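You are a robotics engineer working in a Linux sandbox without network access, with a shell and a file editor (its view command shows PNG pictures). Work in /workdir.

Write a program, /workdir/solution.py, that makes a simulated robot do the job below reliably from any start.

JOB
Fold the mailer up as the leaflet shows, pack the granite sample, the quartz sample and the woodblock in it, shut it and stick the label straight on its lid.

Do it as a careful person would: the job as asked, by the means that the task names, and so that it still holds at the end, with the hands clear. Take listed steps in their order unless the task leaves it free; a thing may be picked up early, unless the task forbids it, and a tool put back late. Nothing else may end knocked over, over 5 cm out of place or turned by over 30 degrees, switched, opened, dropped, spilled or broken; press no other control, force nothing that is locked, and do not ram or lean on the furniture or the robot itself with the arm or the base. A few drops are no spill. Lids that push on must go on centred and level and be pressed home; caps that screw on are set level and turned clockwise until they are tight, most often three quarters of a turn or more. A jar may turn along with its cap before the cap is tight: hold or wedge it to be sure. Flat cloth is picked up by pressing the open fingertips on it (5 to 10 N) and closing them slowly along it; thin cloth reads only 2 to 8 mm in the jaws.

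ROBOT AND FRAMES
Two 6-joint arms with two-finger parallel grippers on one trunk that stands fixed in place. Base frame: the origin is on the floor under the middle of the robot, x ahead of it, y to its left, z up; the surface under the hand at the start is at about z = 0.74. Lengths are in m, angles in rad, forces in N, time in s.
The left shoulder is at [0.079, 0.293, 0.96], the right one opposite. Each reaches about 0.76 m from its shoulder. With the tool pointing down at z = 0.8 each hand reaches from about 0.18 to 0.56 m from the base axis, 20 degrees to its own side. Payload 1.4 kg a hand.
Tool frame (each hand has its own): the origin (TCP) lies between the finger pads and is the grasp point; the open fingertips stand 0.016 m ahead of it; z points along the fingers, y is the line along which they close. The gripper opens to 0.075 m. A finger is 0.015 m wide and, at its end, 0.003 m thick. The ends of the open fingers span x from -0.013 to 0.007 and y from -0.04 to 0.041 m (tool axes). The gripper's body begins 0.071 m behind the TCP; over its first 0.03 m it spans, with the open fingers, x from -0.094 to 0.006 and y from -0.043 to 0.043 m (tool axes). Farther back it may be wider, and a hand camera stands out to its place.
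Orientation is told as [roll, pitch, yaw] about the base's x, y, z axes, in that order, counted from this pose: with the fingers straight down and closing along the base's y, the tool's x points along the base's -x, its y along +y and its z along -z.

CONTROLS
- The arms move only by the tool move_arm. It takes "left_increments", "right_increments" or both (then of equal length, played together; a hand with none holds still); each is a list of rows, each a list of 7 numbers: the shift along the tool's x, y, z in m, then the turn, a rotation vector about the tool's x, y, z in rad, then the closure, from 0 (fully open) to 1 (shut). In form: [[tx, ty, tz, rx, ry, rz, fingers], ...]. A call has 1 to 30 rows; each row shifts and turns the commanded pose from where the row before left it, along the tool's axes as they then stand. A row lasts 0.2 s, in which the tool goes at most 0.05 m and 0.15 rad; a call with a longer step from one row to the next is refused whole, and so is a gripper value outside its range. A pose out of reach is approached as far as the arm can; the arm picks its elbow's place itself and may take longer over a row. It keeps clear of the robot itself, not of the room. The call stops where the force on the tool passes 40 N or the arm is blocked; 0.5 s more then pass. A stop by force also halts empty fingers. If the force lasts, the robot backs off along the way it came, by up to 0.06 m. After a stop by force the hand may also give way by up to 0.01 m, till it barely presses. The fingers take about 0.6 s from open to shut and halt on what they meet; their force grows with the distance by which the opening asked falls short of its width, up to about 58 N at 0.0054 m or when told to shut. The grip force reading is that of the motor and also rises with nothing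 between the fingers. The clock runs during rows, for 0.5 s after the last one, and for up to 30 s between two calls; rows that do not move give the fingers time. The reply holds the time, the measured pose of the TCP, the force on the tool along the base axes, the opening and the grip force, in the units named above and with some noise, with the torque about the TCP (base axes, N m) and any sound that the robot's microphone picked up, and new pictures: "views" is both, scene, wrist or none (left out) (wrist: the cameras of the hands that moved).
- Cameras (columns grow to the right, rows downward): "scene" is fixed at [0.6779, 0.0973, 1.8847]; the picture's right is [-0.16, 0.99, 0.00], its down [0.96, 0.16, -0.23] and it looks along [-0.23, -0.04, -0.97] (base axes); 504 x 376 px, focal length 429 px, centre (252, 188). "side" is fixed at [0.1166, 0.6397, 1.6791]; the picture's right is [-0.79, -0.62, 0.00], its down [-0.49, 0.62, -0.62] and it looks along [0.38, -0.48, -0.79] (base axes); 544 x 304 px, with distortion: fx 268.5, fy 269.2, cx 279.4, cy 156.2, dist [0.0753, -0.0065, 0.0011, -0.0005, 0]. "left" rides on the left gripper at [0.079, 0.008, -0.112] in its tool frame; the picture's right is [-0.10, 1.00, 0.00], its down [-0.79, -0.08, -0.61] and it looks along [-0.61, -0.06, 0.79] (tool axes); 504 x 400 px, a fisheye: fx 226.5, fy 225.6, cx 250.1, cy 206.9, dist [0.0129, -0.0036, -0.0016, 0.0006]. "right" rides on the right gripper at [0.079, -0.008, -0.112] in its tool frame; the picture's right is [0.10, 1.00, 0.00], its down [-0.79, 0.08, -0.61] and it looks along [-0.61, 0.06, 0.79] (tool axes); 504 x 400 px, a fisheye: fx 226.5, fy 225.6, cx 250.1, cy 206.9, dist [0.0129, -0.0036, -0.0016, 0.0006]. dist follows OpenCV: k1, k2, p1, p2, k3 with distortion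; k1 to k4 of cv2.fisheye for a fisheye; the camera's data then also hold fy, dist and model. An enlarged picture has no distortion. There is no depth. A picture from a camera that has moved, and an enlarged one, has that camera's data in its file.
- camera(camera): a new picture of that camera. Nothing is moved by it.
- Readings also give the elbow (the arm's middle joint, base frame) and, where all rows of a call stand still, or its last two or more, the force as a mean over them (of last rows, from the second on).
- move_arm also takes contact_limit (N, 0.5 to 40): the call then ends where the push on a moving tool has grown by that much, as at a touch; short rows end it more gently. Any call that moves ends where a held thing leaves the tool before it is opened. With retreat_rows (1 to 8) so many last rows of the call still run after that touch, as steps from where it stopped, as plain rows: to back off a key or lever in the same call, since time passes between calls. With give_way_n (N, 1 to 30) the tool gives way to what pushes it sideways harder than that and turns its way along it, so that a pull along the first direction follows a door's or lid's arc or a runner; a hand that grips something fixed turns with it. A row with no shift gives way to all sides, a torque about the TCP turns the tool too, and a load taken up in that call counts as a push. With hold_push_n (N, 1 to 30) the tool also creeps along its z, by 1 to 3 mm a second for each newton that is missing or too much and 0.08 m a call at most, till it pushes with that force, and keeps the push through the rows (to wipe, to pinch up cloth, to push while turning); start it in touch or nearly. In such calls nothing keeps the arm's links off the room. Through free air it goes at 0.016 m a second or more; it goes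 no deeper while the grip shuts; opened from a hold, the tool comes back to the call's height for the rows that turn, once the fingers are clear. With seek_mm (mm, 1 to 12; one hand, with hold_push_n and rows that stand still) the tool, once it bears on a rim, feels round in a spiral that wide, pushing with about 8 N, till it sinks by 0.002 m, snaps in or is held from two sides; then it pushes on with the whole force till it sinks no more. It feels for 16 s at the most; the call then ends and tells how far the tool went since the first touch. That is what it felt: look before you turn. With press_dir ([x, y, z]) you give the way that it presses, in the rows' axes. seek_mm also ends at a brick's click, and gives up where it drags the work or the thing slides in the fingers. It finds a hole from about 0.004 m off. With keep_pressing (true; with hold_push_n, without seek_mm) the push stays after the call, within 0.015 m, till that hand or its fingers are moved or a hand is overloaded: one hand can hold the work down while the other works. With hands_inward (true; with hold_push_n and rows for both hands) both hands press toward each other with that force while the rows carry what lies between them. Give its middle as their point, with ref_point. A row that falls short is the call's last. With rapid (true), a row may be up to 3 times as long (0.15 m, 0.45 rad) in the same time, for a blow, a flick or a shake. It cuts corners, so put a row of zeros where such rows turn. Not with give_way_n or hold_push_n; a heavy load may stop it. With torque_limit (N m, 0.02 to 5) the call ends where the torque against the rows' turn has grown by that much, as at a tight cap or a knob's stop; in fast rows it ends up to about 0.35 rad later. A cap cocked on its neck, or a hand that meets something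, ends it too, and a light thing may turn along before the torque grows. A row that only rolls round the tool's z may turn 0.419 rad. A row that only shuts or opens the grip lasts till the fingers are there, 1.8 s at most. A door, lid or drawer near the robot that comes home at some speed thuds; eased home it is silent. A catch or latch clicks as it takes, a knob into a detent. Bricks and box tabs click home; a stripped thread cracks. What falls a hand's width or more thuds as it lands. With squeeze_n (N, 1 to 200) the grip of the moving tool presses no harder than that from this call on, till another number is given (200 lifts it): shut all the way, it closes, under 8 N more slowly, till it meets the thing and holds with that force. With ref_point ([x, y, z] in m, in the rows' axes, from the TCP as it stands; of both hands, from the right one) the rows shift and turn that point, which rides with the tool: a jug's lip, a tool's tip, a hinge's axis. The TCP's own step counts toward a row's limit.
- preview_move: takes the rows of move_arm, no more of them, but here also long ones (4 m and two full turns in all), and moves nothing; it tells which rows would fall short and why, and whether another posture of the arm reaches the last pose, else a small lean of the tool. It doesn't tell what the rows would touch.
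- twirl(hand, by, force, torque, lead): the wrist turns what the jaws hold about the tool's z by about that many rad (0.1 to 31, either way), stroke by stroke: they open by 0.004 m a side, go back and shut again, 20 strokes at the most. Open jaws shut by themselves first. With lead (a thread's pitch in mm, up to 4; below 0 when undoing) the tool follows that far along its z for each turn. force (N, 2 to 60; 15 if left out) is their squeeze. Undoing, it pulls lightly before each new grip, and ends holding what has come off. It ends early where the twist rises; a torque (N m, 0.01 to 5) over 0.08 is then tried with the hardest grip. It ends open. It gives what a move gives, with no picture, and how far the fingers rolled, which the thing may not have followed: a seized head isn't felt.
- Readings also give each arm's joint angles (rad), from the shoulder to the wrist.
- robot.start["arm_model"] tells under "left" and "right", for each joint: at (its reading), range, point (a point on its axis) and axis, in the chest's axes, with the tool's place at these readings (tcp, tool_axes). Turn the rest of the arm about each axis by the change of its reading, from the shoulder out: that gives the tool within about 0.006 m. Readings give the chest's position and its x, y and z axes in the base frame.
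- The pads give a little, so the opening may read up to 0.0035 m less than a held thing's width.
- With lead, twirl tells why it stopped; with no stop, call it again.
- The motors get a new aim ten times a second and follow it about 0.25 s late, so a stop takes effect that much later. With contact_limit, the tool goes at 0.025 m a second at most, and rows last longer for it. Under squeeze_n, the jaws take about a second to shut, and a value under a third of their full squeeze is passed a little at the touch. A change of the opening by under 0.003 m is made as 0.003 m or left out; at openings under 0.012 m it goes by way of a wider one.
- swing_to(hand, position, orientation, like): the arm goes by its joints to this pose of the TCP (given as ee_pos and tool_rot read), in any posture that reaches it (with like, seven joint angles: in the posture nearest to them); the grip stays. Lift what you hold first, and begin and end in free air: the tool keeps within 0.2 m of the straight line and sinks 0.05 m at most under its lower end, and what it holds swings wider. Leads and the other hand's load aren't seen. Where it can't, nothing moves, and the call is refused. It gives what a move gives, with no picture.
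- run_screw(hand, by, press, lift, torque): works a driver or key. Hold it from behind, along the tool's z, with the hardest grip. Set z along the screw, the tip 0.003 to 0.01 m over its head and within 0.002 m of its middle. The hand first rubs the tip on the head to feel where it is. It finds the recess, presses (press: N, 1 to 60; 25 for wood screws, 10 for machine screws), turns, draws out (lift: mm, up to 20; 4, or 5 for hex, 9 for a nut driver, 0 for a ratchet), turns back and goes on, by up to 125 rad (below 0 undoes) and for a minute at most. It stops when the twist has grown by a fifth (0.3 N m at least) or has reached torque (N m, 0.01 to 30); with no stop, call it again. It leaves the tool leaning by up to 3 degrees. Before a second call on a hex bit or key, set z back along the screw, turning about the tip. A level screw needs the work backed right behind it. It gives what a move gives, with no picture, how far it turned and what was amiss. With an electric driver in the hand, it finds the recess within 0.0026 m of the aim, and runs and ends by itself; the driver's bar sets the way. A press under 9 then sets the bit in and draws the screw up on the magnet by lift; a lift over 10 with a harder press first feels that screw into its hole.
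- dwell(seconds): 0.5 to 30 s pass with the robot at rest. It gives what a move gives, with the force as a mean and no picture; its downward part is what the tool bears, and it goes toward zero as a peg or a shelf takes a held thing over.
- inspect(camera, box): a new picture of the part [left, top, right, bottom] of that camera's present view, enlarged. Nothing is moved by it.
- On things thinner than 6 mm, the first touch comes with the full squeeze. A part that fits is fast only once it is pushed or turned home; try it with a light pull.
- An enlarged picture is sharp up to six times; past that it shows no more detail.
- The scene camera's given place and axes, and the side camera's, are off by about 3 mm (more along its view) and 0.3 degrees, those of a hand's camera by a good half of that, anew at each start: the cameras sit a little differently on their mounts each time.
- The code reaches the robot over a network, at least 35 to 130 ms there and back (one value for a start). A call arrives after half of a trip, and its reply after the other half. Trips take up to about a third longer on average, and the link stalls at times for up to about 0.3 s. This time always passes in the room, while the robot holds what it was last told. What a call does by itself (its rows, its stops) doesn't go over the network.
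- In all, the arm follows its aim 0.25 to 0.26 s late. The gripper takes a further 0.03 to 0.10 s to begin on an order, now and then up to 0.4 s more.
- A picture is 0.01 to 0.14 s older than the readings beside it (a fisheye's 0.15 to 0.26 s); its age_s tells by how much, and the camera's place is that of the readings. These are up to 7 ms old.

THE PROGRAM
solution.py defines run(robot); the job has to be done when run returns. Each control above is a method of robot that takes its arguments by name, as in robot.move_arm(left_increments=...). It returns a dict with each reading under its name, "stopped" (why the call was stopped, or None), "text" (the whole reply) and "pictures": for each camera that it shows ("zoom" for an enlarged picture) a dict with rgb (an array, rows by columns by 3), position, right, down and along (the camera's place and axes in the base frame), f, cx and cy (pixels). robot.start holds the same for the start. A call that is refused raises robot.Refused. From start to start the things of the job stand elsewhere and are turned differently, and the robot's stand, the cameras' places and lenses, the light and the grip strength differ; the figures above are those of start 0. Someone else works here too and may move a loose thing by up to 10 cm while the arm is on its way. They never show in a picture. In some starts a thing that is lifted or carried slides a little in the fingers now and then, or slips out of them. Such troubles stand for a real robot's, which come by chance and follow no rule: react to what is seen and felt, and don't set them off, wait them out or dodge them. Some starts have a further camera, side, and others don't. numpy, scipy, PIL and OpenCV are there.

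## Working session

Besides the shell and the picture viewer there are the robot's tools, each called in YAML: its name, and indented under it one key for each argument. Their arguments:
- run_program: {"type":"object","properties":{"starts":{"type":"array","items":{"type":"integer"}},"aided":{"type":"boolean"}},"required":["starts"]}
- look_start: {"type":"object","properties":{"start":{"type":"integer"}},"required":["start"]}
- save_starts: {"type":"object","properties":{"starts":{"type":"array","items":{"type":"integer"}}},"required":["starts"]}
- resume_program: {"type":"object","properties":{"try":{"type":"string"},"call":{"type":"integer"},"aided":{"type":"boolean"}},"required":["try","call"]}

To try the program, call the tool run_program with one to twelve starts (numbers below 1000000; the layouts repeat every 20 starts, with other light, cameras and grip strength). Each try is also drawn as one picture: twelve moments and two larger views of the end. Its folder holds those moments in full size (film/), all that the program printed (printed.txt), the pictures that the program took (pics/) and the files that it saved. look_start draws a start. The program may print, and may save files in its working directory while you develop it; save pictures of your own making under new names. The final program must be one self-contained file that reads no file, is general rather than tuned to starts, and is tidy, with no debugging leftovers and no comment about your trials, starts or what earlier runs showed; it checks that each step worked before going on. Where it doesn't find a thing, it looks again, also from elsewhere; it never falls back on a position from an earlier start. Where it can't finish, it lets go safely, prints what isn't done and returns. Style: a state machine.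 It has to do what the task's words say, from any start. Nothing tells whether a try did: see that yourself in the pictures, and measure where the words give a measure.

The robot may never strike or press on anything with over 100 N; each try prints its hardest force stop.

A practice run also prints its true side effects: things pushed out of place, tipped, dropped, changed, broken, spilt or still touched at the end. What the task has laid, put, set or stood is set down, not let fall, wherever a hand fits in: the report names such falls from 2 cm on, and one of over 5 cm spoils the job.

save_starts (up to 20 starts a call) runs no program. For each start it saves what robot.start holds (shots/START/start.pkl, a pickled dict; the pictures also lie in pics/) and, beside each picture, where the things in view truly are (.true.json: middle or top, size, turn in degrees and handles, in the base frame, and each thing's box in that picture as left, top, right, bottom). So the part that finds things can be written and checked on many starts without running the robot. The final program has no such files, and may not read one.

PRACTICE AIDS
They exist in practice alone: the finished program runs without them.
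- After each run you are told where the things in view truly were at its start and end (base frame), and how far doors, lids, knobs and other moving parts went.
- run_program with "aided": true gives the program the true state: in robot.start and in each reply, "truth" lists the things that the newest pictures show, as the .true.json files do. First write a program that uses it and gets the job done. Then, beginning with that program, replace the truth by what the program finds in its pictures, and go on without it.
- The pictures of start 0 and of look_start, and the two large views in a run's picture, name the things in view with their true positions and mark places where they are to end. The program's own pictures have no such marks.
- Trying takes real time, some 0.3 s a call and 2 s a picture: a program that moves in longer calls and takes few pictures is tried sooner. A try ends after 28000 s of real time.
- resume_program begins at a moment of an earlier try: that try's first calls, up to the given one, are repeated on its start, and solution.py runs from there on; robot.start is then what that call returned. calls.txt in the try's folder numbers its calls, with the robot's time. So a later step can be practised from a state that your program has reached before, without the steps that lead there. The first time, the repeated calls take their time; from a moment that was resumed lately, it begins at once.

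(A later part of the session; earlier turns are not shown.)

```bash
cd /workdir; cat src/h_fold.py
```

```text
FRONT_HOLD = (-52, 28, -26)


class Folding(Arranging):
    """The states that make a tray of the blank."""

    def hold(self, u, v, push, pose):
        """The helper presses the floor down with its shut fingertips."""
        z = CARD + 6 * cos_sin(pose[1])[1]
        self.work(helper=land(u, v, z, push, over=self.aim_of(OTHER[self.hand])[2], tool=pose, gap=0, pad=0))
        self.note("hold")

    def pry(self, flap, inward, onward, top, pose=None, spin=0.0):
        """Lifts a flat panel's edge by the friction of an open finger's pad, far enough for a crease to keep some.

        With `spin` the hand, held as `pose`, turns along by that share of the panel's angle."""
        reach, outside = flap.length, flap.at(0, flap.length + 11)
        way = [dict(at=(*outside[:2], 14)), dict(at=(*outside[:2], -1), pace=4), dict(push=(0, 0, -4), rows=2),
               dict(at=flap.at(0, reach + 5, 1.5), push=(0, 0, -2), rows=2),
               dict(at=flap.at(0, reach, 1.5), push=flap.push(0, 4, -2), rows=3),
               dict(push=flap.push(0, inward, -2), rows=3)]
        for a in sweep(0, top, 3)[1:]:
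            way.append(dict(at=flap.at(a, reach - 6 * spin * (a / top) ** 2) - (0, 0, 1.5),
                            push=flap.push(a, inward, onward * min(1, 0.3 + a / 13))))
            if spin:
                way[-1]["tool"] = rot(EX, -math.radians(spin * a)) @ tool(*pose)
        self.work(way, rest=2)
        self.note("pried")
        self.work([dict(push=(0, 0, 0), rows=2), dict(at=flap.at(top, reach + 14), rows=2)], rest=2)

    def catch(self, flap, angle, poses, depth, need, inward, top=50, gap=26):
        """Takes a free edge onto the pad of an open finger, `depth` above its tip, and lifts it from `angle` to `top`.

        The hand goes from the first of its two poses toward the second; `need` is the push that the crease takes."""
        reach, under = flap.length, hand_up(poses[0]) * depth
        edge, beside = flap.at(angle, reach), flap.at(0, reach + 9)
        gaps = self.arms[self.hand].aim["gap"] / MM, gap
        way = [dict(at=(*beside[:2], max(edge[2] - under[2], 0) + 22)), dict(at=(*beside[:2], edge[2] - under[2]), pace=4),
               dict(at=edge - under, tool=poses[0], push=flap.push(angle, min(inward, 2), 0), pace=5), dict(rows=2)]
        for a in sweep(angle, max(angle, top), 5)[1:]:
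            share = min(1, (a - angle) / 15)
            way.append(dict(at=flap.at(a, reach) - under, push=flap.push(a, max(min(inward, 2), share * inward), share * need),
                            tool=blend(a, (30, 90), poses), gap=np.interp(a, (20, 60), gaps)))
        self.work(way)
        self.note("caught")

    def lay_over(self, flap, poses, radius, need, last, gap=26):
        """Pushes a caught panel over to `last` with the fingertip, and lets it come back."""
        self.work([dict(at=flap.at(a, radius, 1.5), push=flap.push(a, 0, 1.2 * need), tool=blend(a, (30, 90), poses), gap=gap)
                   for a in sweep(60, last, 9)], rest=2)
        self.note("folded")
        self.let_back(flap, radius, last)

    def let_back(self, flap, radius, angle):
        way = [dict(at=flap.at(a, radius, 1.5), push=(0, 0, 0), gap=np.interp(a, (80, 120), (45, 26))) for a in sweep(angle, 70, 16)]
        self.work(way + [dict(at=(*flap.at(70, radius)[:2], flap.length + 32))], rest=2)

    def front_overhangs(self):
        return self.mailer.at(80, -122, 0)[0] < self.edge - 0.003

    def start_front(self):
        """The front wall is too stiff to be pried up. Its ear is not, and lets a pad slide in as far as the wall's corner."""
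        ear, spot = "right front ear", (10, -5)
        self.hand, self.in_work = "right", ("front", ear)
        if self.front_overhangs() or self.angle("front") > 25:
            return "front_wall"
        self.work([dict(at=(166, -80, 100), tool=(-18, 8, 8), pad=-1, gap=40)], [dict(at=(*spot, 100), tool=FRONT_HOLD, gap=0, pad=0)])
        self.work([dict(at=(166, -80, 50))], [dict(at=(*spot, 40))], rest=2)
        self.observe(self.hand)
        if self.angle("front") > 6:
            self.work([dict(at=(166, -80, 100))])
            return "front_wall"
        self.hold(*spot, 19, FRONT_HOLD)
        for push in (4, 5):
            if self.angle(ear) < 8:
                self.pry(Flap((99.8, -80, 1.5), (1, 0, 0), 55.2), push, 0.9, 36)
                self.observe(self.hand, {ear: (12, 0, 25)})
        self.require(ear, 7)
        self.work([dict(at=(160, -100, 70)), dict(at=(124, -133, 45), tool=(106, 2, -26), pad=1, gap=70)], rest=2)
        self.observe(self.hand, {ear: self.angle(ear)})
        self.work([dict(at=(124, -129, 14)), dict(at=(124, -129, -1), pace=4), dict(push=(0, 0, -2), rows=2), dict(push=(0, 0, -0.5))],
                  [dict(push=(1.5, -3, -19))], rest=1)
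        z = self.place_of(self.hand)[2]
        self.work([dict(at=(124, -118, z), push=(0, 2.5, 0), pace=3), dict(rows=2)]
                  + [dict(at=(u, -118, z + 0.5), push=(-0.6 * n, n, 0.35 * n), pace=4) for u, n in ((116, 3), (108, 4.2), (100, 5.5))], rest=2)
        self.note("zipped")
        wall, under = Flap((self.place_of(self.hand)[0], -59, 1.5), (0, -1, 0), 63), hand_up((92, 2, -26)) * 6
        self.work([dict(at=wall.at(a, 63) - under, push=wall.push(a, 4.5, min(3.5, a / 4)) - (2, 0, 0), rows=1 + (a < 8))
                   for a in sweep(7, 42, 5)], rest=1)
        self.note("lifted")
        self.work([dict(at=wall.at(20, 63) - under, push=(0, 0, 0), rows=4), dict(at=wall.at(20, 76) - under, rows=2),
                   dict(at=(80, -133, 40), tool=(92, 2, -19), gap=75)], [dict(rows=4)] + self.lift_off("left", 40), rest=2)
        self.observe(self.hand, {"front": (15, 0), ear: self.angle(ear)})
        self.require("front", 5)
        return "front_wall"

    def front_wall(self):
        """The front wall is taken from below, bent well over and held there, so that it stands by itself.

        Its ear jams against the side panel on the way and lifts the floor; so the floor is held lightly then,
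        and the wall is pushed harder until the ear gives."""
        def finger(a, force, radius=49):
            return dict(at=wall.at(a, radius, 1.5), push=wall.push(a, 0, force), tool=blend(a, (30, 90), poses), gap=26)

        def braced(force, weight=10):
            return [dict(push=(0, -0.7 * force, -weight), rows=2)]

        wall, poses, spot = Flap((80, -59, 1.5), (0, -1, 0), 63), [(92, 2, -19), (90, 35, -18)], (37, 30)
        self.hand, self.in_work = "right", ("front",)
        if self.aim_of("right")[2] > 60:
            self.work([dict(at=(80, -133, 100), tool=poses[0], pad=1, gap=75)], [dict(at=(*spot, 100), tool=FRONT_HOLD, gap=0, pad=0)])
            self.work([dict(at=(80, -133, 40 + self.angle("front") / 2))], [dict(at=(*spot, 40))], rest=2)
            self.observe(self.hand)
        self.hold(*spot, 19, FRONT_HOLD)
        aim, force = 96, 4.5
        depth = 15 if self.front_overhangs() else min(15, wall.at(self.angle("front"), 63)[2] - 3)
        self.work(helper=braced(force, 19))
        self.catch(wall, self.angle("front"), poses, depth, 3.5, 4.1)
        self.work([finger(a, force) for a in sweep(60, aim, 9)], rest=2)
        for _ in range(12):
            _, v, z = self.place_of(self.hand) - wall.crease
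            reached = math.degrees(math.atan2(z, -v))
            if reached > 122:
                break
            aim, force = reached + 10, np.clip(force + 0.15 * (aim - reached), 4.5, 10)
            self.work([dict(finger(aim, force), rows=2)], braced(force), rest=2)
            self.note("forced %.1f" % force)
        self.work([finger(a, 7.5, 52) for a in sweep(132, 148, 6)], braced(2, 15), rest=2)
        self.rig.wait(15)
        self.note("folded")
        self.let_back(wall, 52, 148)
        self.observe(self.hand, {"front": (88, 55, 15), "right front ear": (-8, 10)})
        self.work(helper=self.lift_off("left"))
        self.require("front", 72)
        return "ears"

    def ears(self):
        """Folds the two ears of one side."""
        self.hand = "right" if self.mailer.angles["right back ear"] < 65 else "left"
        self.work([dict(at=(150, -70, 100), tool=(-30, 25, 10), gap=0, pad=0)],
                  [dict(at=(-60, 25, 110), tool=(-95, 38, 0), gap=0, pad=0)], rest=2)
        self.observe(self.hand, {"front": self.angle("front")})
        self.hold(-60, 25, 18, (-95, 38, 0))
        for part, fold in (("front ear", self.front_ear), ("back ear", self.back_ear)):
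            self.in_work = (f"{self.hand} {part}",)
            if self.angle(part) < 65:
                fold()
                self.require(*self.in_work, 65)
        self.work(self.lift_off(self.hand), self.lift_off(OTHER[self.hand]))
        return "ears" if self.hand == "right" else "sides"

    def front_ear(self):
        """The shut fingertips swing the ear round, low down so that the soft wall is hardly pushed."""
        name, wall = self.hand + " front ear", Flap((99.8, -59, 1.5), (0, -1, 0), 63)
        angle = self.mailer.angles["front"]
        flap = Flap(wall.at(angle, 17), (1, 0, 0), 55, wall.along(angle + 90))

        def finger(a, behind=3.5):
            return dict(at=flap.at(a, 42, behind), tool=blend(a, (0, 156), [(-62, 20, 12), (58, 20, 24)]))

        first = finger(0, 21)
        way = [dict(first, at=first["at"] + (0, 0, 70)), first]
        self.work(way + [dict(finger(a), push=flap.push(a, 0, 1.3)) for a in sweep(0, 156, 12)], rest=3)
        self.note("ear folded")
        way = [dict(finger(a), push=(0, 0, 0)) for a in sweep(156, 65, 24)]
        self.work(way + [dict(at=finger(65)["at"] + (10, 0, 75))], rest=2)
        self.observe(self.hand, {name: (82, 30), "front": angle})

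    def back_ear(self):
        name, flap = self.hand + " back ear", Flap((99.8, 85, 1.5), (1, 0, 0), 55.2)
        self.work([dict(at=(166, 85, 90), tool=(-15, 17, 8), pad=-1, gap=50), dict(at=(166, 85, 50))], rest=2)
        self.observe(self.hand)
        for inward in (4, 6):
            if self.angle(name) < 7:
                self.pry(flap, inward, 0.9, 42)
                self.observe(self.hand, {name: (16, 0)})
        self.require(name, 7)
        poses = [(0, 27, 20), (0, 27, 8)]
        self.catch(flap, self.angle(name), poses, min(15, flap.at(self.angle(name), 55)[2] - 3), 0.9, 2.5)
        self.lay_over(flap, poses, 44, 0.9, 158)
        self.observe(self.hand, {name: (84, 16)})

    def sides(self):
        """Bends one side half way up."""
        self.hand = "right" if self.mailer.angles["right outer"] < 28 else "left"
        self.in_work = outer, top = self.hand + " outer", self.hand + " top"
        flap, pose = Flap((103.3, 0, 1.5), (1, 0, 0), 131.2), (-18, 8, 8)

        def bend():
            return self.angle("top") + self.angle("inner")

        def edge():
            return self.side_point(self.angle("outer"), bend(), 68) - flap.crease

        self.work([dict(at=(245, 0, 140), tool=pose, pad=-1, gap=70)], [dict(at=(-50, 8, 140), tool=(-35, 20, -8), gap=0, pad=0)])
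        self.work([dict(at=(245, 0, 50 + edge()[2]))], rest=2)
        self.observe(self.hand)
        self.hold(-50, 8, 16, (-35, 20, -8))
        for inward in (5, 6):
            if edge()[2] < 6:
                self.pry(flap, inward, 0.75, 42, pose, 0.8)
                self.observe(self.hand, {outer: 4, top: (18, 0)})
        u, _, z = edge()
        if z < 6:
            raise Trouble(f"the {self.hand} side does not come up")
        flap, poses = Flap(flap.crease, flap.out, math.hypot(u, z) - 1), [(0, 24, 25), (0, 24, 14)]
        self.catch(flap, math.degrees(math.atan2(z, u)), poses, min(28, z - 1.5), 0.7, np.interp(bend(), (8, 28), (2.2, 0.9)), gap=34)
        self.lay_over(flap, poses, flap.length - 20, 0.7, 102 + bend() / 2, gap=34)
        self.observe(self.hand, {outer: (45, 5), top: self.angle("top")})
        self.work(helper=self.lift_off(OTHER[self.hand], 140))
        self.require(outer, 28)
        return "sides" if self.hand == "right" else "to_last_place"

    @staticmethod
    def side_point(outer, bend, radius, behind=0.0, v=0.0):
        """A place on a side's inner wall, for the outer wall's angle and the bend at its top."""
        crease = Flap((103.3, v, 1.5), (1, 0, 0), 63).at(outer, 63)
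        strip = Flap(crease, (1, 0, 0), 6.9).at(outer + min(bend, 90), 6.9)
        return Flap(strip, (1, 0, 0), 61.3).at(outer + bend, radius - 6.9, behind)

    def nudge_front(self):
        """The work on the ears and sides leaves the front wall leaning out; it is held upright for a while."""
        self.hand, self.in_work = "left", ("front",)
        self.work([dict(at=(60, -92, 110), tool=(35, 20, 0), gap=0, pad=0)], [dict(at=(-50, 8, 120), tool=(-35, 20, -8), gap=0, pad=0)], rest=2)
        self.observe(self.hand, {"front": self.angle("front")})
        self.hold(-50, 8, 12, (-35, 20, -8))
        self.work([dict(at=(60, -92, 45)), dict(at=(60, -70, 45), push=(0, 1.2, 0), pace=4)], rest=2)
        self.note("nudged")
        self.rig.wait(10)
        self.work([dict(at=(60, -90, 45), push=(0, 0, 0), pace=4), dict(at=(60, -90, 110))], self.lift_off("right", 130), rest=2)
        self.observe(self.hand, {"front": 86})
        return "back_wall"

    def back_wall(self):
        """The back wall is cranked up by its ear, which may turn but not slide in the jaws, and is kept there."""
        if self.seated("left"):
            return "second_side"
        self.hand, self.in_work = "right", ("back",)
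        wall, start = Flap((99.8, 59, 1.5), (0, 1, 0), 63), np.clip(self.angle("back"), 0, 90)

        def grip(angle, force=0.0):
            tilt, splay = np.interp(angle, (0, 85), (14, 45)), np.interp(angle, (0, 25, 60, 90), (7, 12, 12, 2))
            lean = splay * cos_sin(angle)[0] / cos_sin(tilt)[0]
            pose = splay * cos_sin(angle)[1] - lean * cos_sin(tilt)[1], tilt, lean
            return dict(at=wall.at(angle, 45, -44) - 5 * hand_up(pose) + (0.75 * splay, 0, 0), tool=pose,
                        push=wall.push(angle + 44, 0, force))

        first = grip(start)
        self.work([dict(first, at=first["at"] + (0, -20, 70), gap=34, pad=0)],
                  [dict(at=(45, -15, 130), tool=(-10, 24, -26), gap=0, pad=0)], rest=2)
        self.observe(self.hand, {"right back ear": self.mailer.angles["right back ear"]})
        self.hold(45, -15, 20, (-10, 24, -26))
        self.work([dict(first, pace=12)])
        for squeeze in (2, 7, 12):
            self.work([dict(gap=0, rows=5)], rest=2, squeeze_n=squeeze)
            self.note("gripped %d" % squeeze)
            if self.arms[self.hand].squeeze > 7.5:
                break
        force, marks = 6.5, (start, *(a for a in (30, 55, 75) if a > start), 92, 92, 92)
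        for begin, end in zip(marks, marks[1:]):
            way = [grip(a, force) for a in sweep(begin, end, 5)]
            self.work(way, [dict(push=(0, -0.7 * point["push"][1], -20)) for point in way], rest=1)
            self.note("cranked")
            lag = (way[-1]["at"] - self.place_of(self.hand)) @ wall.along(end + 134)
            if end > 90 and lag < 5:
                break
            force = min(force + 0.2 * lag, 12)
        else:
            raise Trouble("the back wall does not stand up")
        self.work([dict(push=(0, 0, -10), rows=4)], [dict(push=(0, 0, -20), rows=4)], rest=2)
        self.work([dict(rows=3)], squeeze_n=200)
        self.note("pressed")
        self.mailer = self.mailer.folded({"back": 90})
        self.work(helper=[dict(push=(0, 0, 0)), dict(at=(25, -28, 70)), dict(at=(-30, -50, 140))])
        self.note("held", ("right", "left", "side"))
        return "first_side"

    def roll(self):
        """Stands a side up and rolls its inner wall in, until the tabs sit in the floor's slots."""
        outer, top, v = self.hand + " outer", self.hand + " top", -12
        self.work([dict(at=(190, v, 150), tool=(14, 28, 0), pad=1, gap=24)], rest=2)
        self.observe(self.hand, {outer: self.mailer.angles[outer], "back": (90, 45, 22)})
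        self.require("back", 80)
        self.in_work = (outer, top, "back") if self.hand == "left" else (outer, top)
        first, bend = self.mailer.angles[outer], self.mailer.angles[top] + self.mailer.angles[self.hand + " inner"]
        beside = self.side_point(first, bend, 71, 0, v)[0] + 24
        way = [dict(at=(beside, v, 150)), dict(at=(beside, v, self.side_point(first, bend, 46)[2]))]
        way += [dict(at=self.side_point(a, bend, 52, 5, v), push=(-1, 0, 0), gap=np.interp(a, (55, 85), (24, 70)))
                for a in sweep(first, 90, 8)]
        self.work(way, rest=1)
        self.note("stood")

        def finger(b):
            at, (c, s) = self.side_point(90, b, np.interp(b, (85, 135), (49, 58)), 3, v), cos_sin(b)
            return dict(at=at, gap=min(75, np.interp(b, (125, 160), (125, 112)) - at[0]), push=(-1.6 * c, 0, -1.6 * s),
                        tool=(np.interp(b, (120, 160), (14, 0)), 28, np.interp(b, (50, 85, 115, 160), (0, -9, -9, 0))))

        self.work([finger(b) for b in sweep(bend, 172, 6)] + [dict(at=(98, v, 22), pad=0, gap=22, push=(0, 0, 0), rows=3)], rest=1)
        self.note("rolled")
        self.seat(v)

    def seat(self, v):
        """The jaws pinch the double wall lightly and slide down it, which takes the tabs to their slots; then it is pressed home."""
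        self.clicks_before.setdefault(self.hand, self.rig.clicks)
        for _ in range(3):
            self.work([dict(at=(99, v, 21), gap=8.3, push=(0, 0, -3)), dict(rows=2), dict(at=(99, v, 17), push=(0, 0, -6)),
                       dict(at=(99, v, 14), rows=3), dict(at=(99, v, 11), push=(0, 0, -13), rows=3)], rest=2)
            self.note("pinched")
            u = self.place_of(self.hand)[0]
            self.work([dict(push=(0, 0, 0), rows=3), dict(rows=2), dict(gap=30, rows=2), dict(at=(u, -20, 88))])
            self.press_on(self.hand, (u - 2.5, -14, 70), 15, (12, 32, 0))
            self.note("seated")
            if self.seated(self.hand):
                return self.heed_clicks()
            self.work(self.lift_off(self.hand, 90) + [dict(at=(88, v, 90), tool=(0, 28, 0), gap=58), dict(at=(86, v, 28), pace=12),
                                                      dict(at=(98, v, 22), gap=22, rows=4)], rest=2)
        raise Trouble(f"the {self.hand} side's tabs do not click home")

    def seated(self, hand):
        return self.rig.clicks > self.clicks_before.get(hand, math.inf)

    def heed_clicks(self):
        """A side whose tabs have clicked home stands square, and keeps the ears and the walls so."""
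        for hand in filter(self.seated, SIDE):
            square = ["front", "back", *(f"{hand} {part}" for part in ("front ear", "back ear", "outer", "top", "inner"))]
            self.mailer = self.mailer.folded(dict.fromkeys(square, 89.5))
            self.in_work = tuple(name for name in self.in_work if name not in square)

    def first_side(self):
        self.hand = "left"
        self.roll()
        self.work([dict(push=(0, 0, -12))], [dict(push=(0, 0, 0), rows=2)])
        self.work(helper=[dict(gap=34, rows=3), dict(at=(-99.8, -30, 150))])
        self.note("released", ("right", "side"))
        return "second_side"

    def second_side(self):
        self.hand = "right"
        if not self.seated("right"):
            if not self.pressing("left"):
                self.work(helper=[dict(at=(-99, -14, 120), tool=(-12, 32, 0), gap=0, pad=0)], rest=2)
                self.observe("left")
                self.press_on("left", (-97, -14, 70), 12, (-12, 32, 0))
            self.roll()
            self.work(self.lift_off("right"), self.lift_off("left"), rest=2)
        return "pack"
```

```bash
cd /workdir; cat src/j_lid.py src/k_label.py src/l_run.py
```

```text
COVER = Flap((0, 59, 64.5), (0, 0, 1), 114.4, (0, -1, 0))


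class Closing(Packing):
    """The states that bend the lid's flaps and shut it."""

    def steady(self):
        """The helper takes hold of the front wall and bears down on it, unless it does so already."""
        helper = OTHER[self.hand]
        if not self.pressing(helper):
            self.work(helper=[dict(at=(-150, -59, 135), gap=40), dict(at=(-72, -59, 110), tool=(-90, 33, 0), pad=0)], rest=2)
            self.observe(helper)
            self.work(helper=[dict(at=(-66, -59, 85)), dict(at=(-64, -59, 48), pace=10), dict(gap=0, rows=4)], rest=2, squeeze_n=200)
            self.require_grip(helper, "the front wall")
            self.work(helper=[dict(push=(0, 0, -10), rows=2)], rest=1)
            self.note("hold")

    def let_go_of_front(self):
        return self.lift_off(OTHER[self.hand], 110, 36) + [dict(at=(-170, -59, 135))]

    def twist_wing(self):
        """Pushed from behind, a wing takes the lid along; so it is gripped from above and twisted forward first."""
        flap = Flap(COVER.at(self.angle("lid"), 70) + (92, 0, 0), (1, 0, 0), 54.5, (0, -1, 0))

        def grip(angle, out=0.0):
            pose = 90 - angle, 40, 0
            return dict(at=flap.at(angle, 31) + out * hand_up(pose), tool=pose)

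        start = self.angle("wing")
        self.work([dict(at=(200, 0, 180), tool=(60, 35, 0), gap=50, pad=0), grip(start, 55), dict(grip(start), pace=15),
                   dict(gap=0, rows=4)], rest=2, squeeze_n=200)
        self.note("gripped")
        self.require_grip(self.hand, "the wing")
        self.work([grip(a) for a in sweep(start, 105, 6)], rest=2)
        self.note("twisted", (self.hand, "side"))
        self.work([grip(a) for a in sweep(105, 57, 7)] + [dict(gap=30, rows=3), grip(57, 55)], rest=1)
        self.note("wing let go")
        self.mailer = self.mailer.folded({self.hand + " wing": 53})

    def push_wing(self):
        """The shut fingertips come from the side and swing the wing on until it nearly meets the lid."""
        flap = Flap(COVER.at(self.angle("lid"), 55) + (92, 0, 0), (1, 0, 0), 54.5, (0, -1, 0))

        def finger(a, force=1.7):
            at = flap.at(a, 42, np.interp(a, (0, 70), (8, 3))) - (0, 4 * cos_sin(a)[0] * bool(force), 0)
            return dict(at=at, push=flap.push(a, 0, force),
                        tool=blend(a, (0, 60, 110, 165), [(0, 4, 60), (0, 12, 58), (0, 40, 45), (0, 58, 20)]))

        start = self.angle("wing") - 30
        first = finger(start, 0)
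        self.work([dict(first, at=first["at"] + (60, -20, 25), gap=0, pad=0), dict(at=first["at"] + (40, 0, 0)), first])
        self.work([finger(a) for a in sweep(start + 20, 162, 9)], rest=2)
        self.note("wing")
        if np.linalg.norm(self.place_of(self.hand) - self.aim_of(self.hand)) > 14:
            raise Trouble(f"the {self.hand} wing does not bend over")
        self.rig.wait(8)
        self.work([finger(a, 0) for a in sweep(162, 75, 22)] + [dict(at=(150, -10, 135))], rest=2)
        self.note("wing bent", (self.hand, "side"))
        self.mailer = self.mailer.folded({self.hand + " wing": 95})

    def wings(self):
        """Bends one wing."""
        self.hand = "left" if self.mailer.angles["left wing"] < 80 else "right"
        self.in_work = "lid", self.hand + " wing"
        self.steady()
        if self.angle("wing") < 38:
            self.twist_wing()
        self.push_wing()
        if self.hand == "right":
            return "tuck"
        self.work(helper=self.let_go_of_front())
        return "wings"

    @staticmethod
    def tuck_flap(lid, u=0.0):
        """The tuck flap for a lid shut by so many degrees; its angle counts from upright."""
        return Flap(COVER.at(lid, COVER.length) + (u, 0, 0), (0, 0, 1), 57.6, (0, -1, 0))

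    def tuck(self):
        """The tuck flap is taken by its corner and cranked over."""
        self.hand, self.in_work = "right", ("lid", "tuck")
        if self.angle("tuck") > 35:
            return "shut"
        self.steady()
        leaning, start = self.angle("lid"), max(self.angle("tuck"), 0)

        def grip(angle, out=0.0, force=0.0):
            lid = np.interp(angle, (start, 40, 105), (leaning, 0, -27))
            pose = rot(EY, -math.radians(lid + angle)) @ tool(90, 48)
            at = self.tuck_flap(lid, 46).at(lid + angle, 32) - out * rot(EZ, math.pi / 2) @ pose[:, 2]
            return dict(at=at, tool=pose, push=(0, force * (1.2 - lid / 20), 0))

        self.work([dict(at=(170, 20, 200), tool=(60, 45, 0)), dict(grip(start, 60), gap=70, pad=0), dict(grip(start), pace=15),
                   dict(gap=0, rows=4)], rest=2, squeeze_n=200)
        self.note("gripped", (self.hand, "side"))
        self.require_grip(self.hand, "the tuck flap")
        self.work([grip(a, force=1) for a in sweep(start, 105, 6)], rest=1)
        self.note("cranked", (self.hand, "side"))
        if np.linalg.norm(self.place_of(self.hand) - self.aim_of(self.hand)) > 28:
            raise Trouble("the tuck flap does not bend over")
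        self.work([grip(a) for a in sweep(105, 52, 8)] + [dict(gap=30, rows=3), grip(52, 60)], rest=1)
        self.note("tuck bent", (self.hand, "side"))
        self.mailer = self.mailer.folded({"lid": -3, "tuck": 50})
        return "shut"

    def shut(self):
        """One fingertip keeps the tuck flap bent in while the other draws the lid down, and then presses it home."""
        self.hand, self.in_work = "right", ("lid",)
        cover = Flap(COVER.crease + (40, 0, 0), COVER.out, COVER.length, COVER.up)

        def jaws(lid, tuck, spare=0.0, closing=0.0):
            flap, swing = self.tuck_flap(lid, 40), np.interp(lid, (5, 60), (-4, 28))
            radius = np.interp(lid, (10, 50, 70), (45, 42, 32))
            depth, aside = radius * np.array(cos_sin(180 + swing - lid - tuck))
            gap = aside + max(depth, 0) * math.tan(math.radians(max(lid - swing, 0))) + 3
            push = flap.push(lid + tuck, 0, np.interp(tuck, (50, 95), (0, 2.6))) + cover.push(lid, 0, closing)
            return dict(at=flap.at(lid + tuck, radius, 1.5) + (0, 0, 3), tool=rot(EY, -math.radians(swing)) @ tool(90, 42),
                        gap=min(gap + spare, 75), pad=1, push=push, rows=3)

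        self.work([dict(at=(130, -10, 235), tool=(70, 45, 0))], self.let_go_of_front() if self.pressing("left") else (), rest=2)
        self.observe(self.hand, {name: self.angle(name) for name in ("lid", "tuck")})
        lid, tuck = self.angle("lid"), self.angle("tuck")
        first = jaws(lid, tuck, 26)
        self.work([dict(first, at=first["at"] + (0, 0, 25))], rest=1)
        self.note("over", (self.hand, "side"))
        self.work([first, jaws(lid + 3, 70, 22, -0.5), jaws(lid + 5, 85, 20, -0.7), jaws(lid + 5, 100, 18, -0.7), jaws(lid + 5, 114, 16, -0.3)], rest=1)
        self.note("pushed", (self.hand, "side"))
        closing = 2.6
        for lid in (lid + 9, 17, 26, 35, 44, 52, 59, 65, 70):
            self.work([jaws(lid, np.interp(lid, (35, 52, 62, 72), (109, 113, 113, 108)), 0, closing)], rest=1)
            self.note("pushed %d %.1f" % (lid, closing), (self.hand, "side") if lid in (35, 59, 70) else None)
            closing = np.clip(closing + 0.09 * (self.aim_of(self.hand) - self.place_of(self.hand)) @ cover.along(lid + 70), 1, 6)
        self.work([dict(at=cover.at(75, 88, 4.5), tool=rot(EY, -0.2) @ tool(90, 40), pad=-1, gap=44, push=(0, -1, -3), rows=3),
                   dict(at=cover.at(81, 93, 4.5), tool=(90, 36, 0), gap=50, rows=3)], rest=1)
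        self.note("opened", (self.hand, "side"))
        self.work([dict(at=cover.at(90, 95, 3), pace=5, push=(0, 0, -4)), dict(push=(0, 0, -8), rows=2)], rest=2)
        self.note("pressed", (self.hand, "side"))
        self.work(self.lift_off("right", 130) + [dict(at=(130, -50, 130), tool=(60, 25, 0))], rest=2)
        self.mailer = self.mailer.folded({"tuck": 88})
        self.observe(self.hand, {"lid": (91, 65)})
        self.note("shut", ("side", "scene"))
        self.require("lid", 84)
        return "take_label"


LABEL_BERTH = 22
PINCHED = 14


def pincers(heading, pitch, spin):
    """The tool pointing so many degrees below level, jaws one above the other, and turned by `spin` in their plane."""
    return tool(heading, 90 - pitch) @ rot(EZ, -math.pi / 2) @ rot(EY, math.radians(spin))


class Labelling(Closing):
    """The states that take the label and stick it on."""

    def label_grip(self, label):
        """The pitch at the feeder, the spin and the pitch over the lid that leave the arm most room."""
        arm, ahead = self.arms["right"], ahead_of(label)
        edge = np.r_[label[:2], LABEL_LEVEL] - 0.04 * ahead
        boxes = [Box((0.6, 0, 0), (1, 2, 0.2), TABLE - 0.2), feeder_boxes(label + 0.012 * ahead)[0]]

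        def room(places, heading, spin):
            return max((min(0.02, *(arm.leeway(dict(at=at, tool=pincers(heading, pitch, spin), pad=1, gap=0.02), boxes)
                                    for at in places)) - 2e-4 * pitch, pitch) for pitch in range(25, 61, 5))

        options = []
        for spin in range(-30, 31, 10):
            taking = room([edge + 0.014 * (ahead - EZ), edge - 0.012 * (ahead + EZ), edge + 0.05 * EZ], math.degrees(label[2]), spin)
            laying = room([self.mailer.at(LABEL_BERTH, v, z) for v, z in ((-10, 115), (-25, 68), (-55, 72))],
                          math.degrees(self.mailer.yaw) + 90, spin)
            options.append((min(taking[0], laying[0]) + 0.3 * (taking[0] + laying[0]) - 1e-4 * abs(spin), taking[1], spin, laying[1]))
        return max(options)[1:]

    def take_label(self):
        self.hand = "right"
        self.take_stock()
        arm, label = self.arms["right"], fit_label(self.look_over(np.r_[self.label[:2], LABEL_LEVEL], 0.11)[1], self.label)[0]
        pitch, self.spin, self.pitch = self.label_grip(label)
        ahead = ahead_of(label)
        edge = np.r_[label[:2], LABEL_LEVEL] - 0.04 * ahead
        below = PINCHED * math.tan(math.radians(pitch)) + 2
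        pose = pincers(math.degrees(label[2]), pitch, self.spin)

        def place(depth, height):
            return edge + (depth * ahead + height * EZ) * MM

        gap = min((below + 12) / cos_sin(pitch)[0], 70)
        self.rig.go({"right": [dict(at=place(-30, 50), tool=pose, gap=gap * MM, pad=1)]}, rest=2)
        seen, clearness = fit_label(self.rig.look("right"), label)
        self.note("label seen %s %.2f" % ((seen - label) * (1000, 1000, 57.3), clearness), ("label",))
        if clearness < 0.3 or np.linalg.norm(seen[:2] - label[:2]) > 0.015:
            raise Trouble("the label is no longer where it was")
        self.rig.go({"right": [dict(at=place(-12, 30)), dict(at=place(-12, -below), pace=0.012)]}, rest=2)
        self.note("before %s %s %s" % (pitch, self.spin, self.pitch), ("right", "label"))
        edge -= arm.tip - arm.aim["at"]
        self.rig.go({"right": [dict(at=place(PINCHED, -below), pace=0.005)]}, rest=2)
        self.note("under", ("right", "label"))
        self.rig.go({"right": [dict(at=place(PINCHED - 1, 0), gap=0.0, rows=8)]}, rest=3, squeeze_n=200)
        self.note("pinched", ("right", "label"))
        self.rig.go({"right": [dict(at=place(PINCHED + 2, 20), pace=0.005)]}, rest=1)
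        self.note("peeling", ("right", "label"))
        self.rig.go({"right": [dict(at=place(PINCHED + 14, 50), pace=0.006), dict(at=place(PINCHED + 14, 85), pace=0.01)]}, rest=2)
        self.note("peeled, left on feeder %.2f" % fit_label(self.rig.look("right"), label)[1], ("right", "label"))
        return "lay_label"

    def sight_label(self, v, z):
        """The label as the scene camera finds it on or over the lid: u, v and turn in the mailer's frame."""
        expected = self.mailer.at(LABEL_BERTH, v, z)
        heading = self.mailer.yaw + math.pi / 2
        seen, clearness = fit_label(self.rig.overview(expected, 0.13), np.r_[expected[:2], heading], expected[2])
        place = *((seen - self.mailer.p)[:2] @ self.mailer.R[:2, :2] / MM), math.degrees(seen[2] - heading)
        self.note("label sighted %s %.2f" % (np.array(place), clearness), ("scene",))
        return place

    def lay_label(self):
        self.hand = "right"
        free, pose = 80 - PINCHED, pincers(0, self.pitch, self.spin)

        def tips(angle, above=0.0):
            c, s = cos_sin(angle)
            return np.array([LABEL_BERTH, 42 - free * c, 66 + free * s + above])

        self.work([dict(at=tips(self.pitch, 50), tool=pose, pace=15), dict(at=tips(self.pitch, 15), pace=10)], rest=2)
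        self.observe("right")
        self.sight_label(*(tips(self.pitch, 15)[1:] + (42, 81)) / 2)
        miss = self.place_of("right") - self.aim_of("right")
        self.work([dict(at=tips(self.pitch, 0) - miss, pace=4), dict(at=tips(self.pitch - 12) - miss, pace=4)], rest=2)
        self.note("touched", ("right", "side"))
        self.work([dict(at=tips(a) - miss) for a in sweep(self.pitch - 12, 5, 3)], rest=2)
        self.note("laid", ("right", "side", "scene"))
        self.work(helper=[dict(at=(-40, 25, 130), tool=(-78, 31, -18), gap=0, pad=0)])
        self.press_on("left", (LABEL_BERTH, 24, 68), 6, (-78, 31, -18))
        self.note("held", ("right", "left", "side"))
        self.work([dict(gap=8, rows=3)], rest=1)
        self.note("opened", ("right", "side"))
        self.work([dict(at=tips(5) - miss + (0, -30, 0), pace=4)], rest=1)
        self.note("withdrawn", ("right", "side"))
        self.work([dict(at=(90, -60, 130))], self.lift_off("left", 100), rest=1)
        return "rub"

    def rub(self):
        """The label is rubbed down in three strokes, from the end that already sticks."""
        self.hand, pose = "right", (20, 38, 0)
        self.work([dict(at=(70, -10, 120), tool=pose, gap=0, pad=0)], [dict(at=(-72, 0, 100), tool=(-30, 30, -25))])
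        self.press_on("left", (-72, 0, 67), 16, (-30, 30, -25))
        for u in LABEL_BERTH + np.array([0, 19, -17]):
            self.press_on("right", (u, 42, 69), 3, pose)
            u, v, z = self.aim_of("right")
            self.work([dict(push=(0, -1.5, -3)), dict(at=(u, v - 97, z - 1), pace=7)], [dict(push=(0, 2.5, -16))], rest=1)
            self.note("rubbed")
            self.work(self.lift_off("right", 88), [dict(push=(0, 0, -16))])
        self.park(*SIDE)
        return "check"

    def check(self):
        self.observe(expect={"lid": (91, 65)})
        self.require("lid", 80)
        u, v, turn = self.sight_label(0, 66)
        self.note("end", ("side", "scene"))
        if abs(turn) > 8 or math.hypot(u - LABEL_BERTH, v) > 18:
            raise Trouble("the label does not sit straight in its place")


ATTEMPTS = 3
FALL_BACK = {"calibrate": "survey", "clear": "plan", "to_middle": "plan", "front_wall": "start_front",
             "first_side": "back_wall", "lay_label": "take_label"}


class Job(Labelling):
    """The state machine. Each state is a method that returns the next one's name, or raises Trouble."""

    def run(self, state="survey"):
        failures = Counter()
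        while state:
            try:
                state = self.step(state)
            except Trouble as trouble:
                failures[state] += 1
                print(f"{state}: {trouble}")
                self.recover()
                if failures[state] == ATTEMPTS:
                    print(f"Not done: the job stops at the step {state}.")
                    return
                state = FALL_BACK.get(state, state)

    def step(self, state):
        following = getattr(self, state)()
        self.in_work = self.doubtful = ()
        return following

    def recover(self):
        """Lets go, takes the hands away and looks at what has become of the mailer."""
        for _ in range(ATTEMPTS):
            try:
                self.rig.move({hand: [dict(push=NO_PUSH, rows=3), dict(gap=min(arm.width + 0.012, OPEN), rows=2),
                                      dict(gap=OPEN if arm.width > 0.0008 else 0.012, rows=4)]
                               for hand, arm in self.arms.items()}, squeeze_n=200)
                self.rig.move({hand: [dict(at=np.r_[arm.tip[:2], max(arm.tip[2], TABLE + 0.14)], pace=0.012)]
                               for hand, arm in self.arms.items()})
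                self.park(*SIDE)
                self.heed_clicks()
                self.doubtful = self.in_work
                if self.mailer:
                    self.observe()
                if self.station and self.angle("back") < 10 and misplacement(self.mailer, self.station) > 2:
                    self.place(self.station)
                return
            except Trouble as trouble:
                print(f"letting go: {trouble}")


def run(robot):
    Job(robot).run()
```

```bash
cd /workdir; cat src/e_rig.py
```

```text
TIP = 0.016
OPEN = 0.075
STIFFNESS = np.array([88.0, 78.0, 82.0, 10.5, 10.2, 10.5])
FLEX = np.array([0.0026, 0.0007, 0.0013, 0.007, 0.008, 0.0126])
FRICTION = np.radians([0.15, 0.4, 0.45, 0.35, 0.2, 0.15])
NO_PUSH = np.zeros(3)


class Trouble(Exception):
    """A step could not be carried out as planned."""


def cross_matrix(v):
    return np.cross(np.eye(3), v)


def hand_skin():
    """Points on the hand (tool frame, fingers shut), and which finger's opening moves each of them."""
    points = [(x, side * y, h, side) for h, back, thick in ((0, 5, 2), (12, 16, 5), (30, 33, 9), (52, 54, 19), (68, 94, 26))
              for x in np.linspace(-back, 7, 2 + back // 18) for y in (0, thick) for side in (-1, 1)]
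    points += [(x, y, h, 0) for x in np.linspace(-96, 7, 6) for y in np.linspace(-43, 43, 5) for h in (80, 105)]
    points += [(30 * c - 44, 30 * s, h, 0) for c, s in map(cos_sin, range(0, 360, 45)) for h in (125, 145, 165)]
    points += [(*(18 * unit(way) + (86, 0, 137)), 0) for way in itertools.product((-1, 0, 1), repeat=3) if any(way)]
    points += [(x, 0, 137, 0) for x in (10, 30, 50)]
    points = np.array(points, float)
    return np.c_[points[:, :2] * MM, TIP - points[:, 2] * MM], points[:, 3]


SKIN, SKIN_FINGER = hand_skin()
TRUNK = Box((0, 0, 0), (0.328, 0.8, 0.083), 0.785)


def skin_at(p, R, gap):
    return p + (SKIN + np.outer(SKIN_FINGER, EY) * gap / 2) @ R.T


class Arm:
    """One arm: how it truly stands for its readings, and what to command for a wanted pose and push.

    An aim is a dict: `at`, the place of the fingertips (of one of them with `pad` = +-1); `tool`, the tool's axes;
    `gap`, the opening; `push`, the force that the tips are to exert."""

    def __init__(self, hand, reading):
        self.hand = hand
        self.home = solve_arm(hand, np.array([0.38, 0.3 * SIDE[hand], 0.85]), DOWN)
        self.set_errors(np.zeros(15))
        self.reading, self.aim = reading, {"pad": 0, "push": NO_PUSH, "gap": reading[hand + "_width"]}
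        self.let_be()
        (p, R), camera = self.commanded, Picture(reading["pictures"][hand])
        self.camera = R.T @ (camera.position - p), camera.axes @ R

    def set_errors(self, errors):
        """The joints' offsets, the camera's shift and turn on its mount, and the tool's shift at the home pose."""
        self.offsets, self.mount = errors[:6], errors[6:12]
        self.shift = errors[12:] + chain(self.hand, self.home)[2] - chain(self.hand, self.home + self.offsets)[2]

    def let_be(self):
        """Takes the present pose as the commanded one, as the robot does after a stop."""
        self.commanded, self.in_step = self.read_pose, False
        self.aim = {**self.aim, "at": self.tip, "tool": self.pose[1], "push": NO_PUSH}
        self.drag = np.zeros(6)

    @property
    def read_pose(self):
        return np.array(self.reading[self.hand + "_ee_pos"]), from_rpy(self.reading[self.hand + "_tool_rot"])

    @property
    def angles(self):
        """The joint readings; the tool's pose tells them more steadily, except near a straight elbow."""
        read, q = np.delete(np.array(self.reading[self.hand + "_joint angles"]), 2), solve_arm(self.hand, *self.read_pose)
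        return q if np.abs(q - read).max() < 0.03 else read

    @property
    def width(self):
        return self.reading[self.hand + "_width"]

    @property
    def squeeze(self):
        return self.reading[self.hand + "_finger_force"]

    @property
    def push(self):
        return -np.array(self.reading.get(self.hand + "_mean force", self.reading[self.hand + "_wrist_force"]))

    @property
    def true_angles(self):
        points, axes, p, _ = chain(self.hand, self.angles)
        load = self.push if np.any(self.aim["push"]) else NO_PUSH
        return self.angles + self.offsets - FLEX * (np.cross(axes, p - points) @ load)

    @property
    def pose(self):
        _, _, p, R = chain(self.hand, self.true_angles)
        return p + self.shift, R

    @property
    def tip(self):
        p, R = self.pose
        return p + R @ self.tip_offset(self.aim)

    @staticmethod
    def tip_offset(aim):
        return np.array([0, aim["pad"] * aim["gap"] / 2, TIP])

    def tcp(self, aim):
        return aim["at"] - aim["tool"] @ self.tip_offset(aim), aim["tool"]

    def joints(self, aim):
        p, R = self.tcp(aim)
        return solve_arm(self.hand, p - self.shift, R)

    def wanted(self, aim):
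        """The joint angles to command for an aim, with the joints' offsets and their give under its push allowed for."""
        q = self.joints(aim)
        points, axes, _, _ = chain(self.hand, q)
        torque = np.cross(axes, aim["at"] - self.shift - points) @ aim.get("push", NO_PUSH)
        return q - self.offsets + torque * (1 / STIFFNESS + FLEX)

    def off_trunk(self, aim):
        """How far (m) the commanded hand stays from the robot's trunk, where the robot reckons with open fingers."""
        return TRUNK.distance(skin_at(*chain(self.hand, self.wanted(aim))[2:], OPEN)).min()

    def eased(self, aim):
        """The aim with the tool turned about its tips just so far that it stays off the joints' stops and the trunk."""
        def room(turned):
            p, R = self.tcp(turned)
            return min(margin(self.hand, p - self.shift, R, self.offsets) - 0.04, 6 * (self.off_trunk(turned) - 0.011))

        for _ in range(40):
            if room(aim) > 0:
                break
            aim = max(({**aim, "tool": aim["tool"] @ rot(axis, turn)} for axis in np.eye(3) for turn in (-0.01, 0.01)), key=room)
        return aim

    def steps(self, way):
        """The aims of a way, one for each row. `pace` (m) and `rows` in a waypoint slow its stretch down."""
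        a, out = self.aim, []
        for point in way:
            b = {key: point.get(key, a[key]) for key in a}
            a = {**a, "pad": b["pad"], "at": self.tcp(a)[0] + a["tool"] @ self.tip_offset({**a, "pad": b["pad"]})}
            b["at"] = point.get("at", a["at"])
            turn = rotvec(a["tool"].T @ b["tool"])
            if np.linalg.norm(turn) > 2:
                turn = max(turn, turn - 2 * math.pi * unit(turn), key=lambda t: margin(
                    self.hand, (self.tcp(a)[0] + self.tcp(b)[0]) / 2, a["tool"] @ from_rotvec(t / 2)))
            first, last = self.joints(a), self.joints(b)
            count = math.ceil(max(point.get("rows", 1), np.linalg.norm(b["at"] - a["at"]) / point.get("pace", 0.03),
                                  np.linalg.norm(turn) / 0.12, np.linalg.norm(b["push"] - a["push"]) / 6,
                                  np.abs(last - first).max() / 0.14,
                                  abs(b["gap"] - a["gap"]) / 0.025) - 1e-9)
            for t in np.arange(1, count + 1) / count:
                out.append({**{key: a[key] + (b[key] - a[key]) * t for key in ("at", "gap", "push")},
                            "tool": a["tool"] @ from_rotvec(turn * t), "pad": b["pad"]})
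            a = b
        return out

    def leeway(self, aim, boxes=()):
        """How far (m) the arm stays from the boxes and the trunk at this aim; ten degrees to a joint's stop count as 0.01."""
        room = margin(self.hand, *self.tcp(aim)) / 17.5
        if room <= 0:
            return room
        points, radii = self.bulk(aim)
        return min(room, self.off_trunk(aim), *((box.distance(points) - radii).min() for box in (TRUNK, *boxes)))

    def bulk(self, aim):
        """The centres and radii of balls that stand for the hand and the forearm."""
        joints = chain(self.hand, self.joints(aim))[0]
        points = np.r_[np.linspace(joints[2], joints[3], 6), joints[4:], skin_at(*self.tcp(aim), aim["gap"])]
        return points, np.where(np.arange(len(points)) < 8, 0.045, 0)

    def commands(self, aims):
        """The poses to command for these aims, with the joints' friction allowed for."""
        out, drag = [], self.drag
        last = self.joints(self.aim)
        for aim in map(self.eased, aims):
            q = self.joints(aim)
            if q[2] < 0.1:
                raise Trouble(f"the {self.hand} hand does not reach there")
            drag = np.clip(drag + (q - last) / 0.006, -1, 1)
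            wanted = self.wanted(aim) + drag * FRICTION
            out.append((chain(self.hand, np.clip(wanted, Q_LOW + 0.03, Q_HIGH - 0.03))[2:], drag, aim))
            last = q
        return out

    def place_view(self, view, q):
        """Puts a hand camera's view where it truly was at these joint readings; returns how the errors move it."""
        points, axes, p, R = chain(self.hand, q + self.offsets)
        place = p + R @ (self.camera[0] + self.mount[:3])
        view.position, view.axes = place + self.shift, self.camera[1] @ from_rotvec(self.mount[3:]).T @ R.T
        home_points, home_axes, home, _ = chain(self.hand, self.home + self.offsets)
        moves = np.cross(axes, place - points) - np.cross(home_axes, home - home_points)
        return np.block([[moves.T, R, np.zeros((3, 3)), np.eye(3)], [axes.T, np.zeros((3, 3)), R, np.zeros((3, 3))]])


class Rig:
    """The robot's two arms and its cameras, all in the true base frame."""

    def __init__(self, robot):
        self.robot = robot
        self.arms = {hand: Arm(hand, robot.start) for hand in SIDE}
        self.scene_error = np.zeros(6)
        self.scene = None
        self.clicks = 0

    def take(self, reading):
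        self.clicks += str(reading.get("heard")).count("click")
        for arm in self.arms.values():
            arm.reading = reading

    def rows_for(self, aims):
        """The robot's rows for the hands' aims: for each hand the numbers, the commanded pose, the drag and the aim."""
        rows, poses = [], {hand: self.arms[hand].commanded for hand in aims}
        for plan in zip(*(self.arms[hand].commands(a) for hand, a in aims.items())):
            plan = dict(zip(aims, plan))
            steps = {hand: (plan[hand][0][0] - p, rotvec(R.T @ plan[hand][0][1])) for hand, (p, R) in poses.items()}
            parts = 1 + int(max(max(np.linalg.norm(s) / 0.049, np.linalg.norm(t) / 0.148) for s, t in steps.values()))
            for _ in range(parts):
                row = {}
                for hand, (shift, turn) in steps.items():
                    (p, R), (_, drag, aim) = poses[hand], plan[hand]
                    poses[hand] = p + shift / parts, R @ from_rotvec(turn / parts)
                    numbers = [*(R.T @ shift / parts), *(turn / parts), np.clip(1 - aim["gap"] / OPEN, 0, 1)]
                    row[hand] = [float(n) for n in numbers], poses[hand], drag, aim
                rows.append(row)
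        return rows

    def get_in_step(self, hand):
        """Rows are steps from the robot's commanded pose, which is only roughly known after a stop; a swing sets it anew."""
        arm = self.arms[hand]
        p, R = arm.commanded
        try:
            self.take(self.robot.swing_to(hand=hand, position=p.tolist(), orientation=to_rpy(R).tolist(),
                                          like=list(arm.reading[hand + "_joint angles"])))
            arm.in_step = True
        except self.robot.Refused:
            pass

    def move(self, ways, rest=0, carrying=False, **options):
        """Plays the hands' ways together, then `rest` rows that stand still. Returns False if it was stopped.

        Card that passes out of the jaws stops the robot as a lost load does; unless `carrying`, the move goes on."""
        for hand, arm in self.arms.items():
            if not arm.in_step and not np.any(arm.aim["push"]) and arm.aim["gap"] > arm.width - 0.001 and arm.tip[2] > TABLE + 0.085:
                self.get_in_step(hand)
        aims = {hand: self.arms[hand].steps(way) for hand, way in ways.items()}
        count = max(map(len, aims.values())) + rest
        rows = self.rows_for({hand: a + a[-1:] * (count - len(a)) for hand, a in aims.items()})
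        while rows:
            size = math.ceil(len(rows) / math.ceil(len(rows) / 30))
            chunk, rows = rows[:size], rows[size:]
            try:
                reply = self.robot.move_arm(**{h + "_increments": [r[h][0] for r in chunk] for h in chunk[0]}, **options)
            except self.robot.Refused as refusal:
                raise Trouble(f"a move was refused: {refusal}")
            self.take(reply)
            if reply["stopped"]:
                self.wait(1.0)
            lost = re.search(r"row (\d+).*left the tool", reply["text"])
            if lost and not carrying:
                rows = chunk[min(int(lost[1]), len(chunk) - 1):] + rows
                for arm in self.arms.values():
                    arm.commanded, arm.in_step = arm.read_pose, False
                rows = self.rows_for({hand: [row[hand][3] if hand in row else arm.aim for row in rows]
                                      for hand, arm in self.arms.items()})
                continue
            for hand, (_, *state) in chunk[-1].items():
                self.arms[hand].commanded, self.arms[hand].drag, self.arms[hand].aim = state
            if reply["stopped"] or "out of reach" in reply["text"]:
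                for hand in SIDE if reply["stopped"] else chunk[0]:
                    self.arms[hand].let_be()
                return False
        return True

    def go(self, ways, rest=0, **options):
        """A move that has to run to its end."""
        if not self.move(ways, rest, **options):
            raise Trouble("a move was stopped on its way")

    def wait(self, seconds):
        self.take(self.robot.dwell(seconds=seconds))

    def snap(self, hand):
        """A picture of a hand's camera, taken with the arm at rest, and the joint readings that place it."""
        arm = self.arms[hand]
        for _ in range(3):
            (p, R), view = arm.read_pose, View(self.robot.camera(camera=hand)["pictures"][hand])
            if np.linalg.norm(p + R @ arm.camera[0] - view.position) < 0.004:
                break
            self.wait(0.6)
        return view, arm.true_angles - arm.offsets

    def look(self, hand):
        view, q = self.snap(hand)
        self.arms[hand].place_view(view, q)
        return view

    def place_scene(self, view):
        view.position = view.nominal[0] + self.scene_error[:3]
        view.axes = view.nominal[1] @ from_rotvec(self.scene_error[3:]).T
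        return view

    def overview(self, around=None, half=0.3):
        """A picture of the scene camera, enlarged around a place if one is given."""
        if around is None or self.scene is None:
            view = self.scene = View(self.robot.camera(camera="scene")["pictures"]["scene"])
        else:
            height, width = self.scene.red.shape
            size = half * self.scene.f[0] / np.linalg.norm(around - self.scene.position) * np.array([width / height, 1])
            middle = self.scene.project(around)
            box = np.clip(np.r_[middle - size, middle + size], 0, [width, height] * 2)
            view = View(self.robot.inspect(camera="scene", box=[int(b) for b in box])["pictures"]["zoom"])
        view.nominal = view.position, view.axes
        return self.place_scene(view)

    def calibrate(self, shots, scene, blank):
        """Finds the arms' and the cameras' errors from pictures of the flat blank.

        Returns the blank and how many pictures the worse of the two hands has added."""
        arm_spread = np.r_[np.radians([0.7, 0.6, 0.7, 2.8, 2.2, 2.4]), [0.0016] * 3, [0.003] * 3, [0.003] * 3]
        prior = np.diag(1 / np.r_[arm_spread, arm_spread, [0.003] * 3, [0.004] * 3, 0.03, 0.03, 0.1] ** 2)
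        noise = np.diag([0.0008] * 3 + [0.003] * 3) ** 2
        x, doubt, used = np.zeros(39), np.linalg.inv(prior), []
        start = np.array([*blank.p[:2], blank.yaw])
        for searches in ([(40, 28, 18, 12, 8, 5, 3), (16, 10, 6, 4, 3)], [(24, 14, 8, 5, 3), (8, 5, 3)], [(6, 4, 3, 3)]):
            knowledge, pull, used = prior.copy(), -prior @ x, []
            for hand, view, q in [("scene", scene, None)] + shots:
                H = np.zeros((6, 39))
                if hand == "scene":
                    self.place_scene(view)
                    H[:, 30:36] = np.eye(6)
                else:
                    first = 15 * list(SIDE).index(hand)
                    H[:, first:first + 15] = self.arms[hand].place_view(view, q)
                H[:3] -= cross_matrix(blank.p - view.position) @ H[3:]
                H = -H
                H[[0, 1, 5], [36, 37, 38]] = 1
                spread = H @ doubt @ H.T + noise
                seen, told, agreeing = max((fit_mailer(view, blank, 4 * spread, reaches=r) for r in searches),
                                           key=lambda fit: fit[2])
                miss = np.r_[seen.p - blank.p, rotvec(seen.R @ blank.R.T)]
                blur = np.linalg.inv(told + np.eye(6))
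                if agreeing >= 130:
                    weight = np.linalg.inv(blur + noise) / (1 + miss @ np.linalg.solve(blur + spread, miss) / 20)
                    knowledge += H.T @ weight @ H
                    pull += H.T @ weight @ miss
                    used.append(hand)
            doubt = np.linalg.inv(knowledge)
            x = x + doubt @ pull
            for arm, errors in zip(self.arms.values(), (x[:15], x[15:30])):
                arm.set_errors(errors)
            self.scene_error = x[30:36]
            blank = Mailer.lying(*(start + x[36:]))
        for arm in self.arms.values():
            arm.aim = {**arm.aim, "at": arm.tip, "tool": arm.pose[1]}
        return blank, min(used.count(hand) for hand in SIDE)
```

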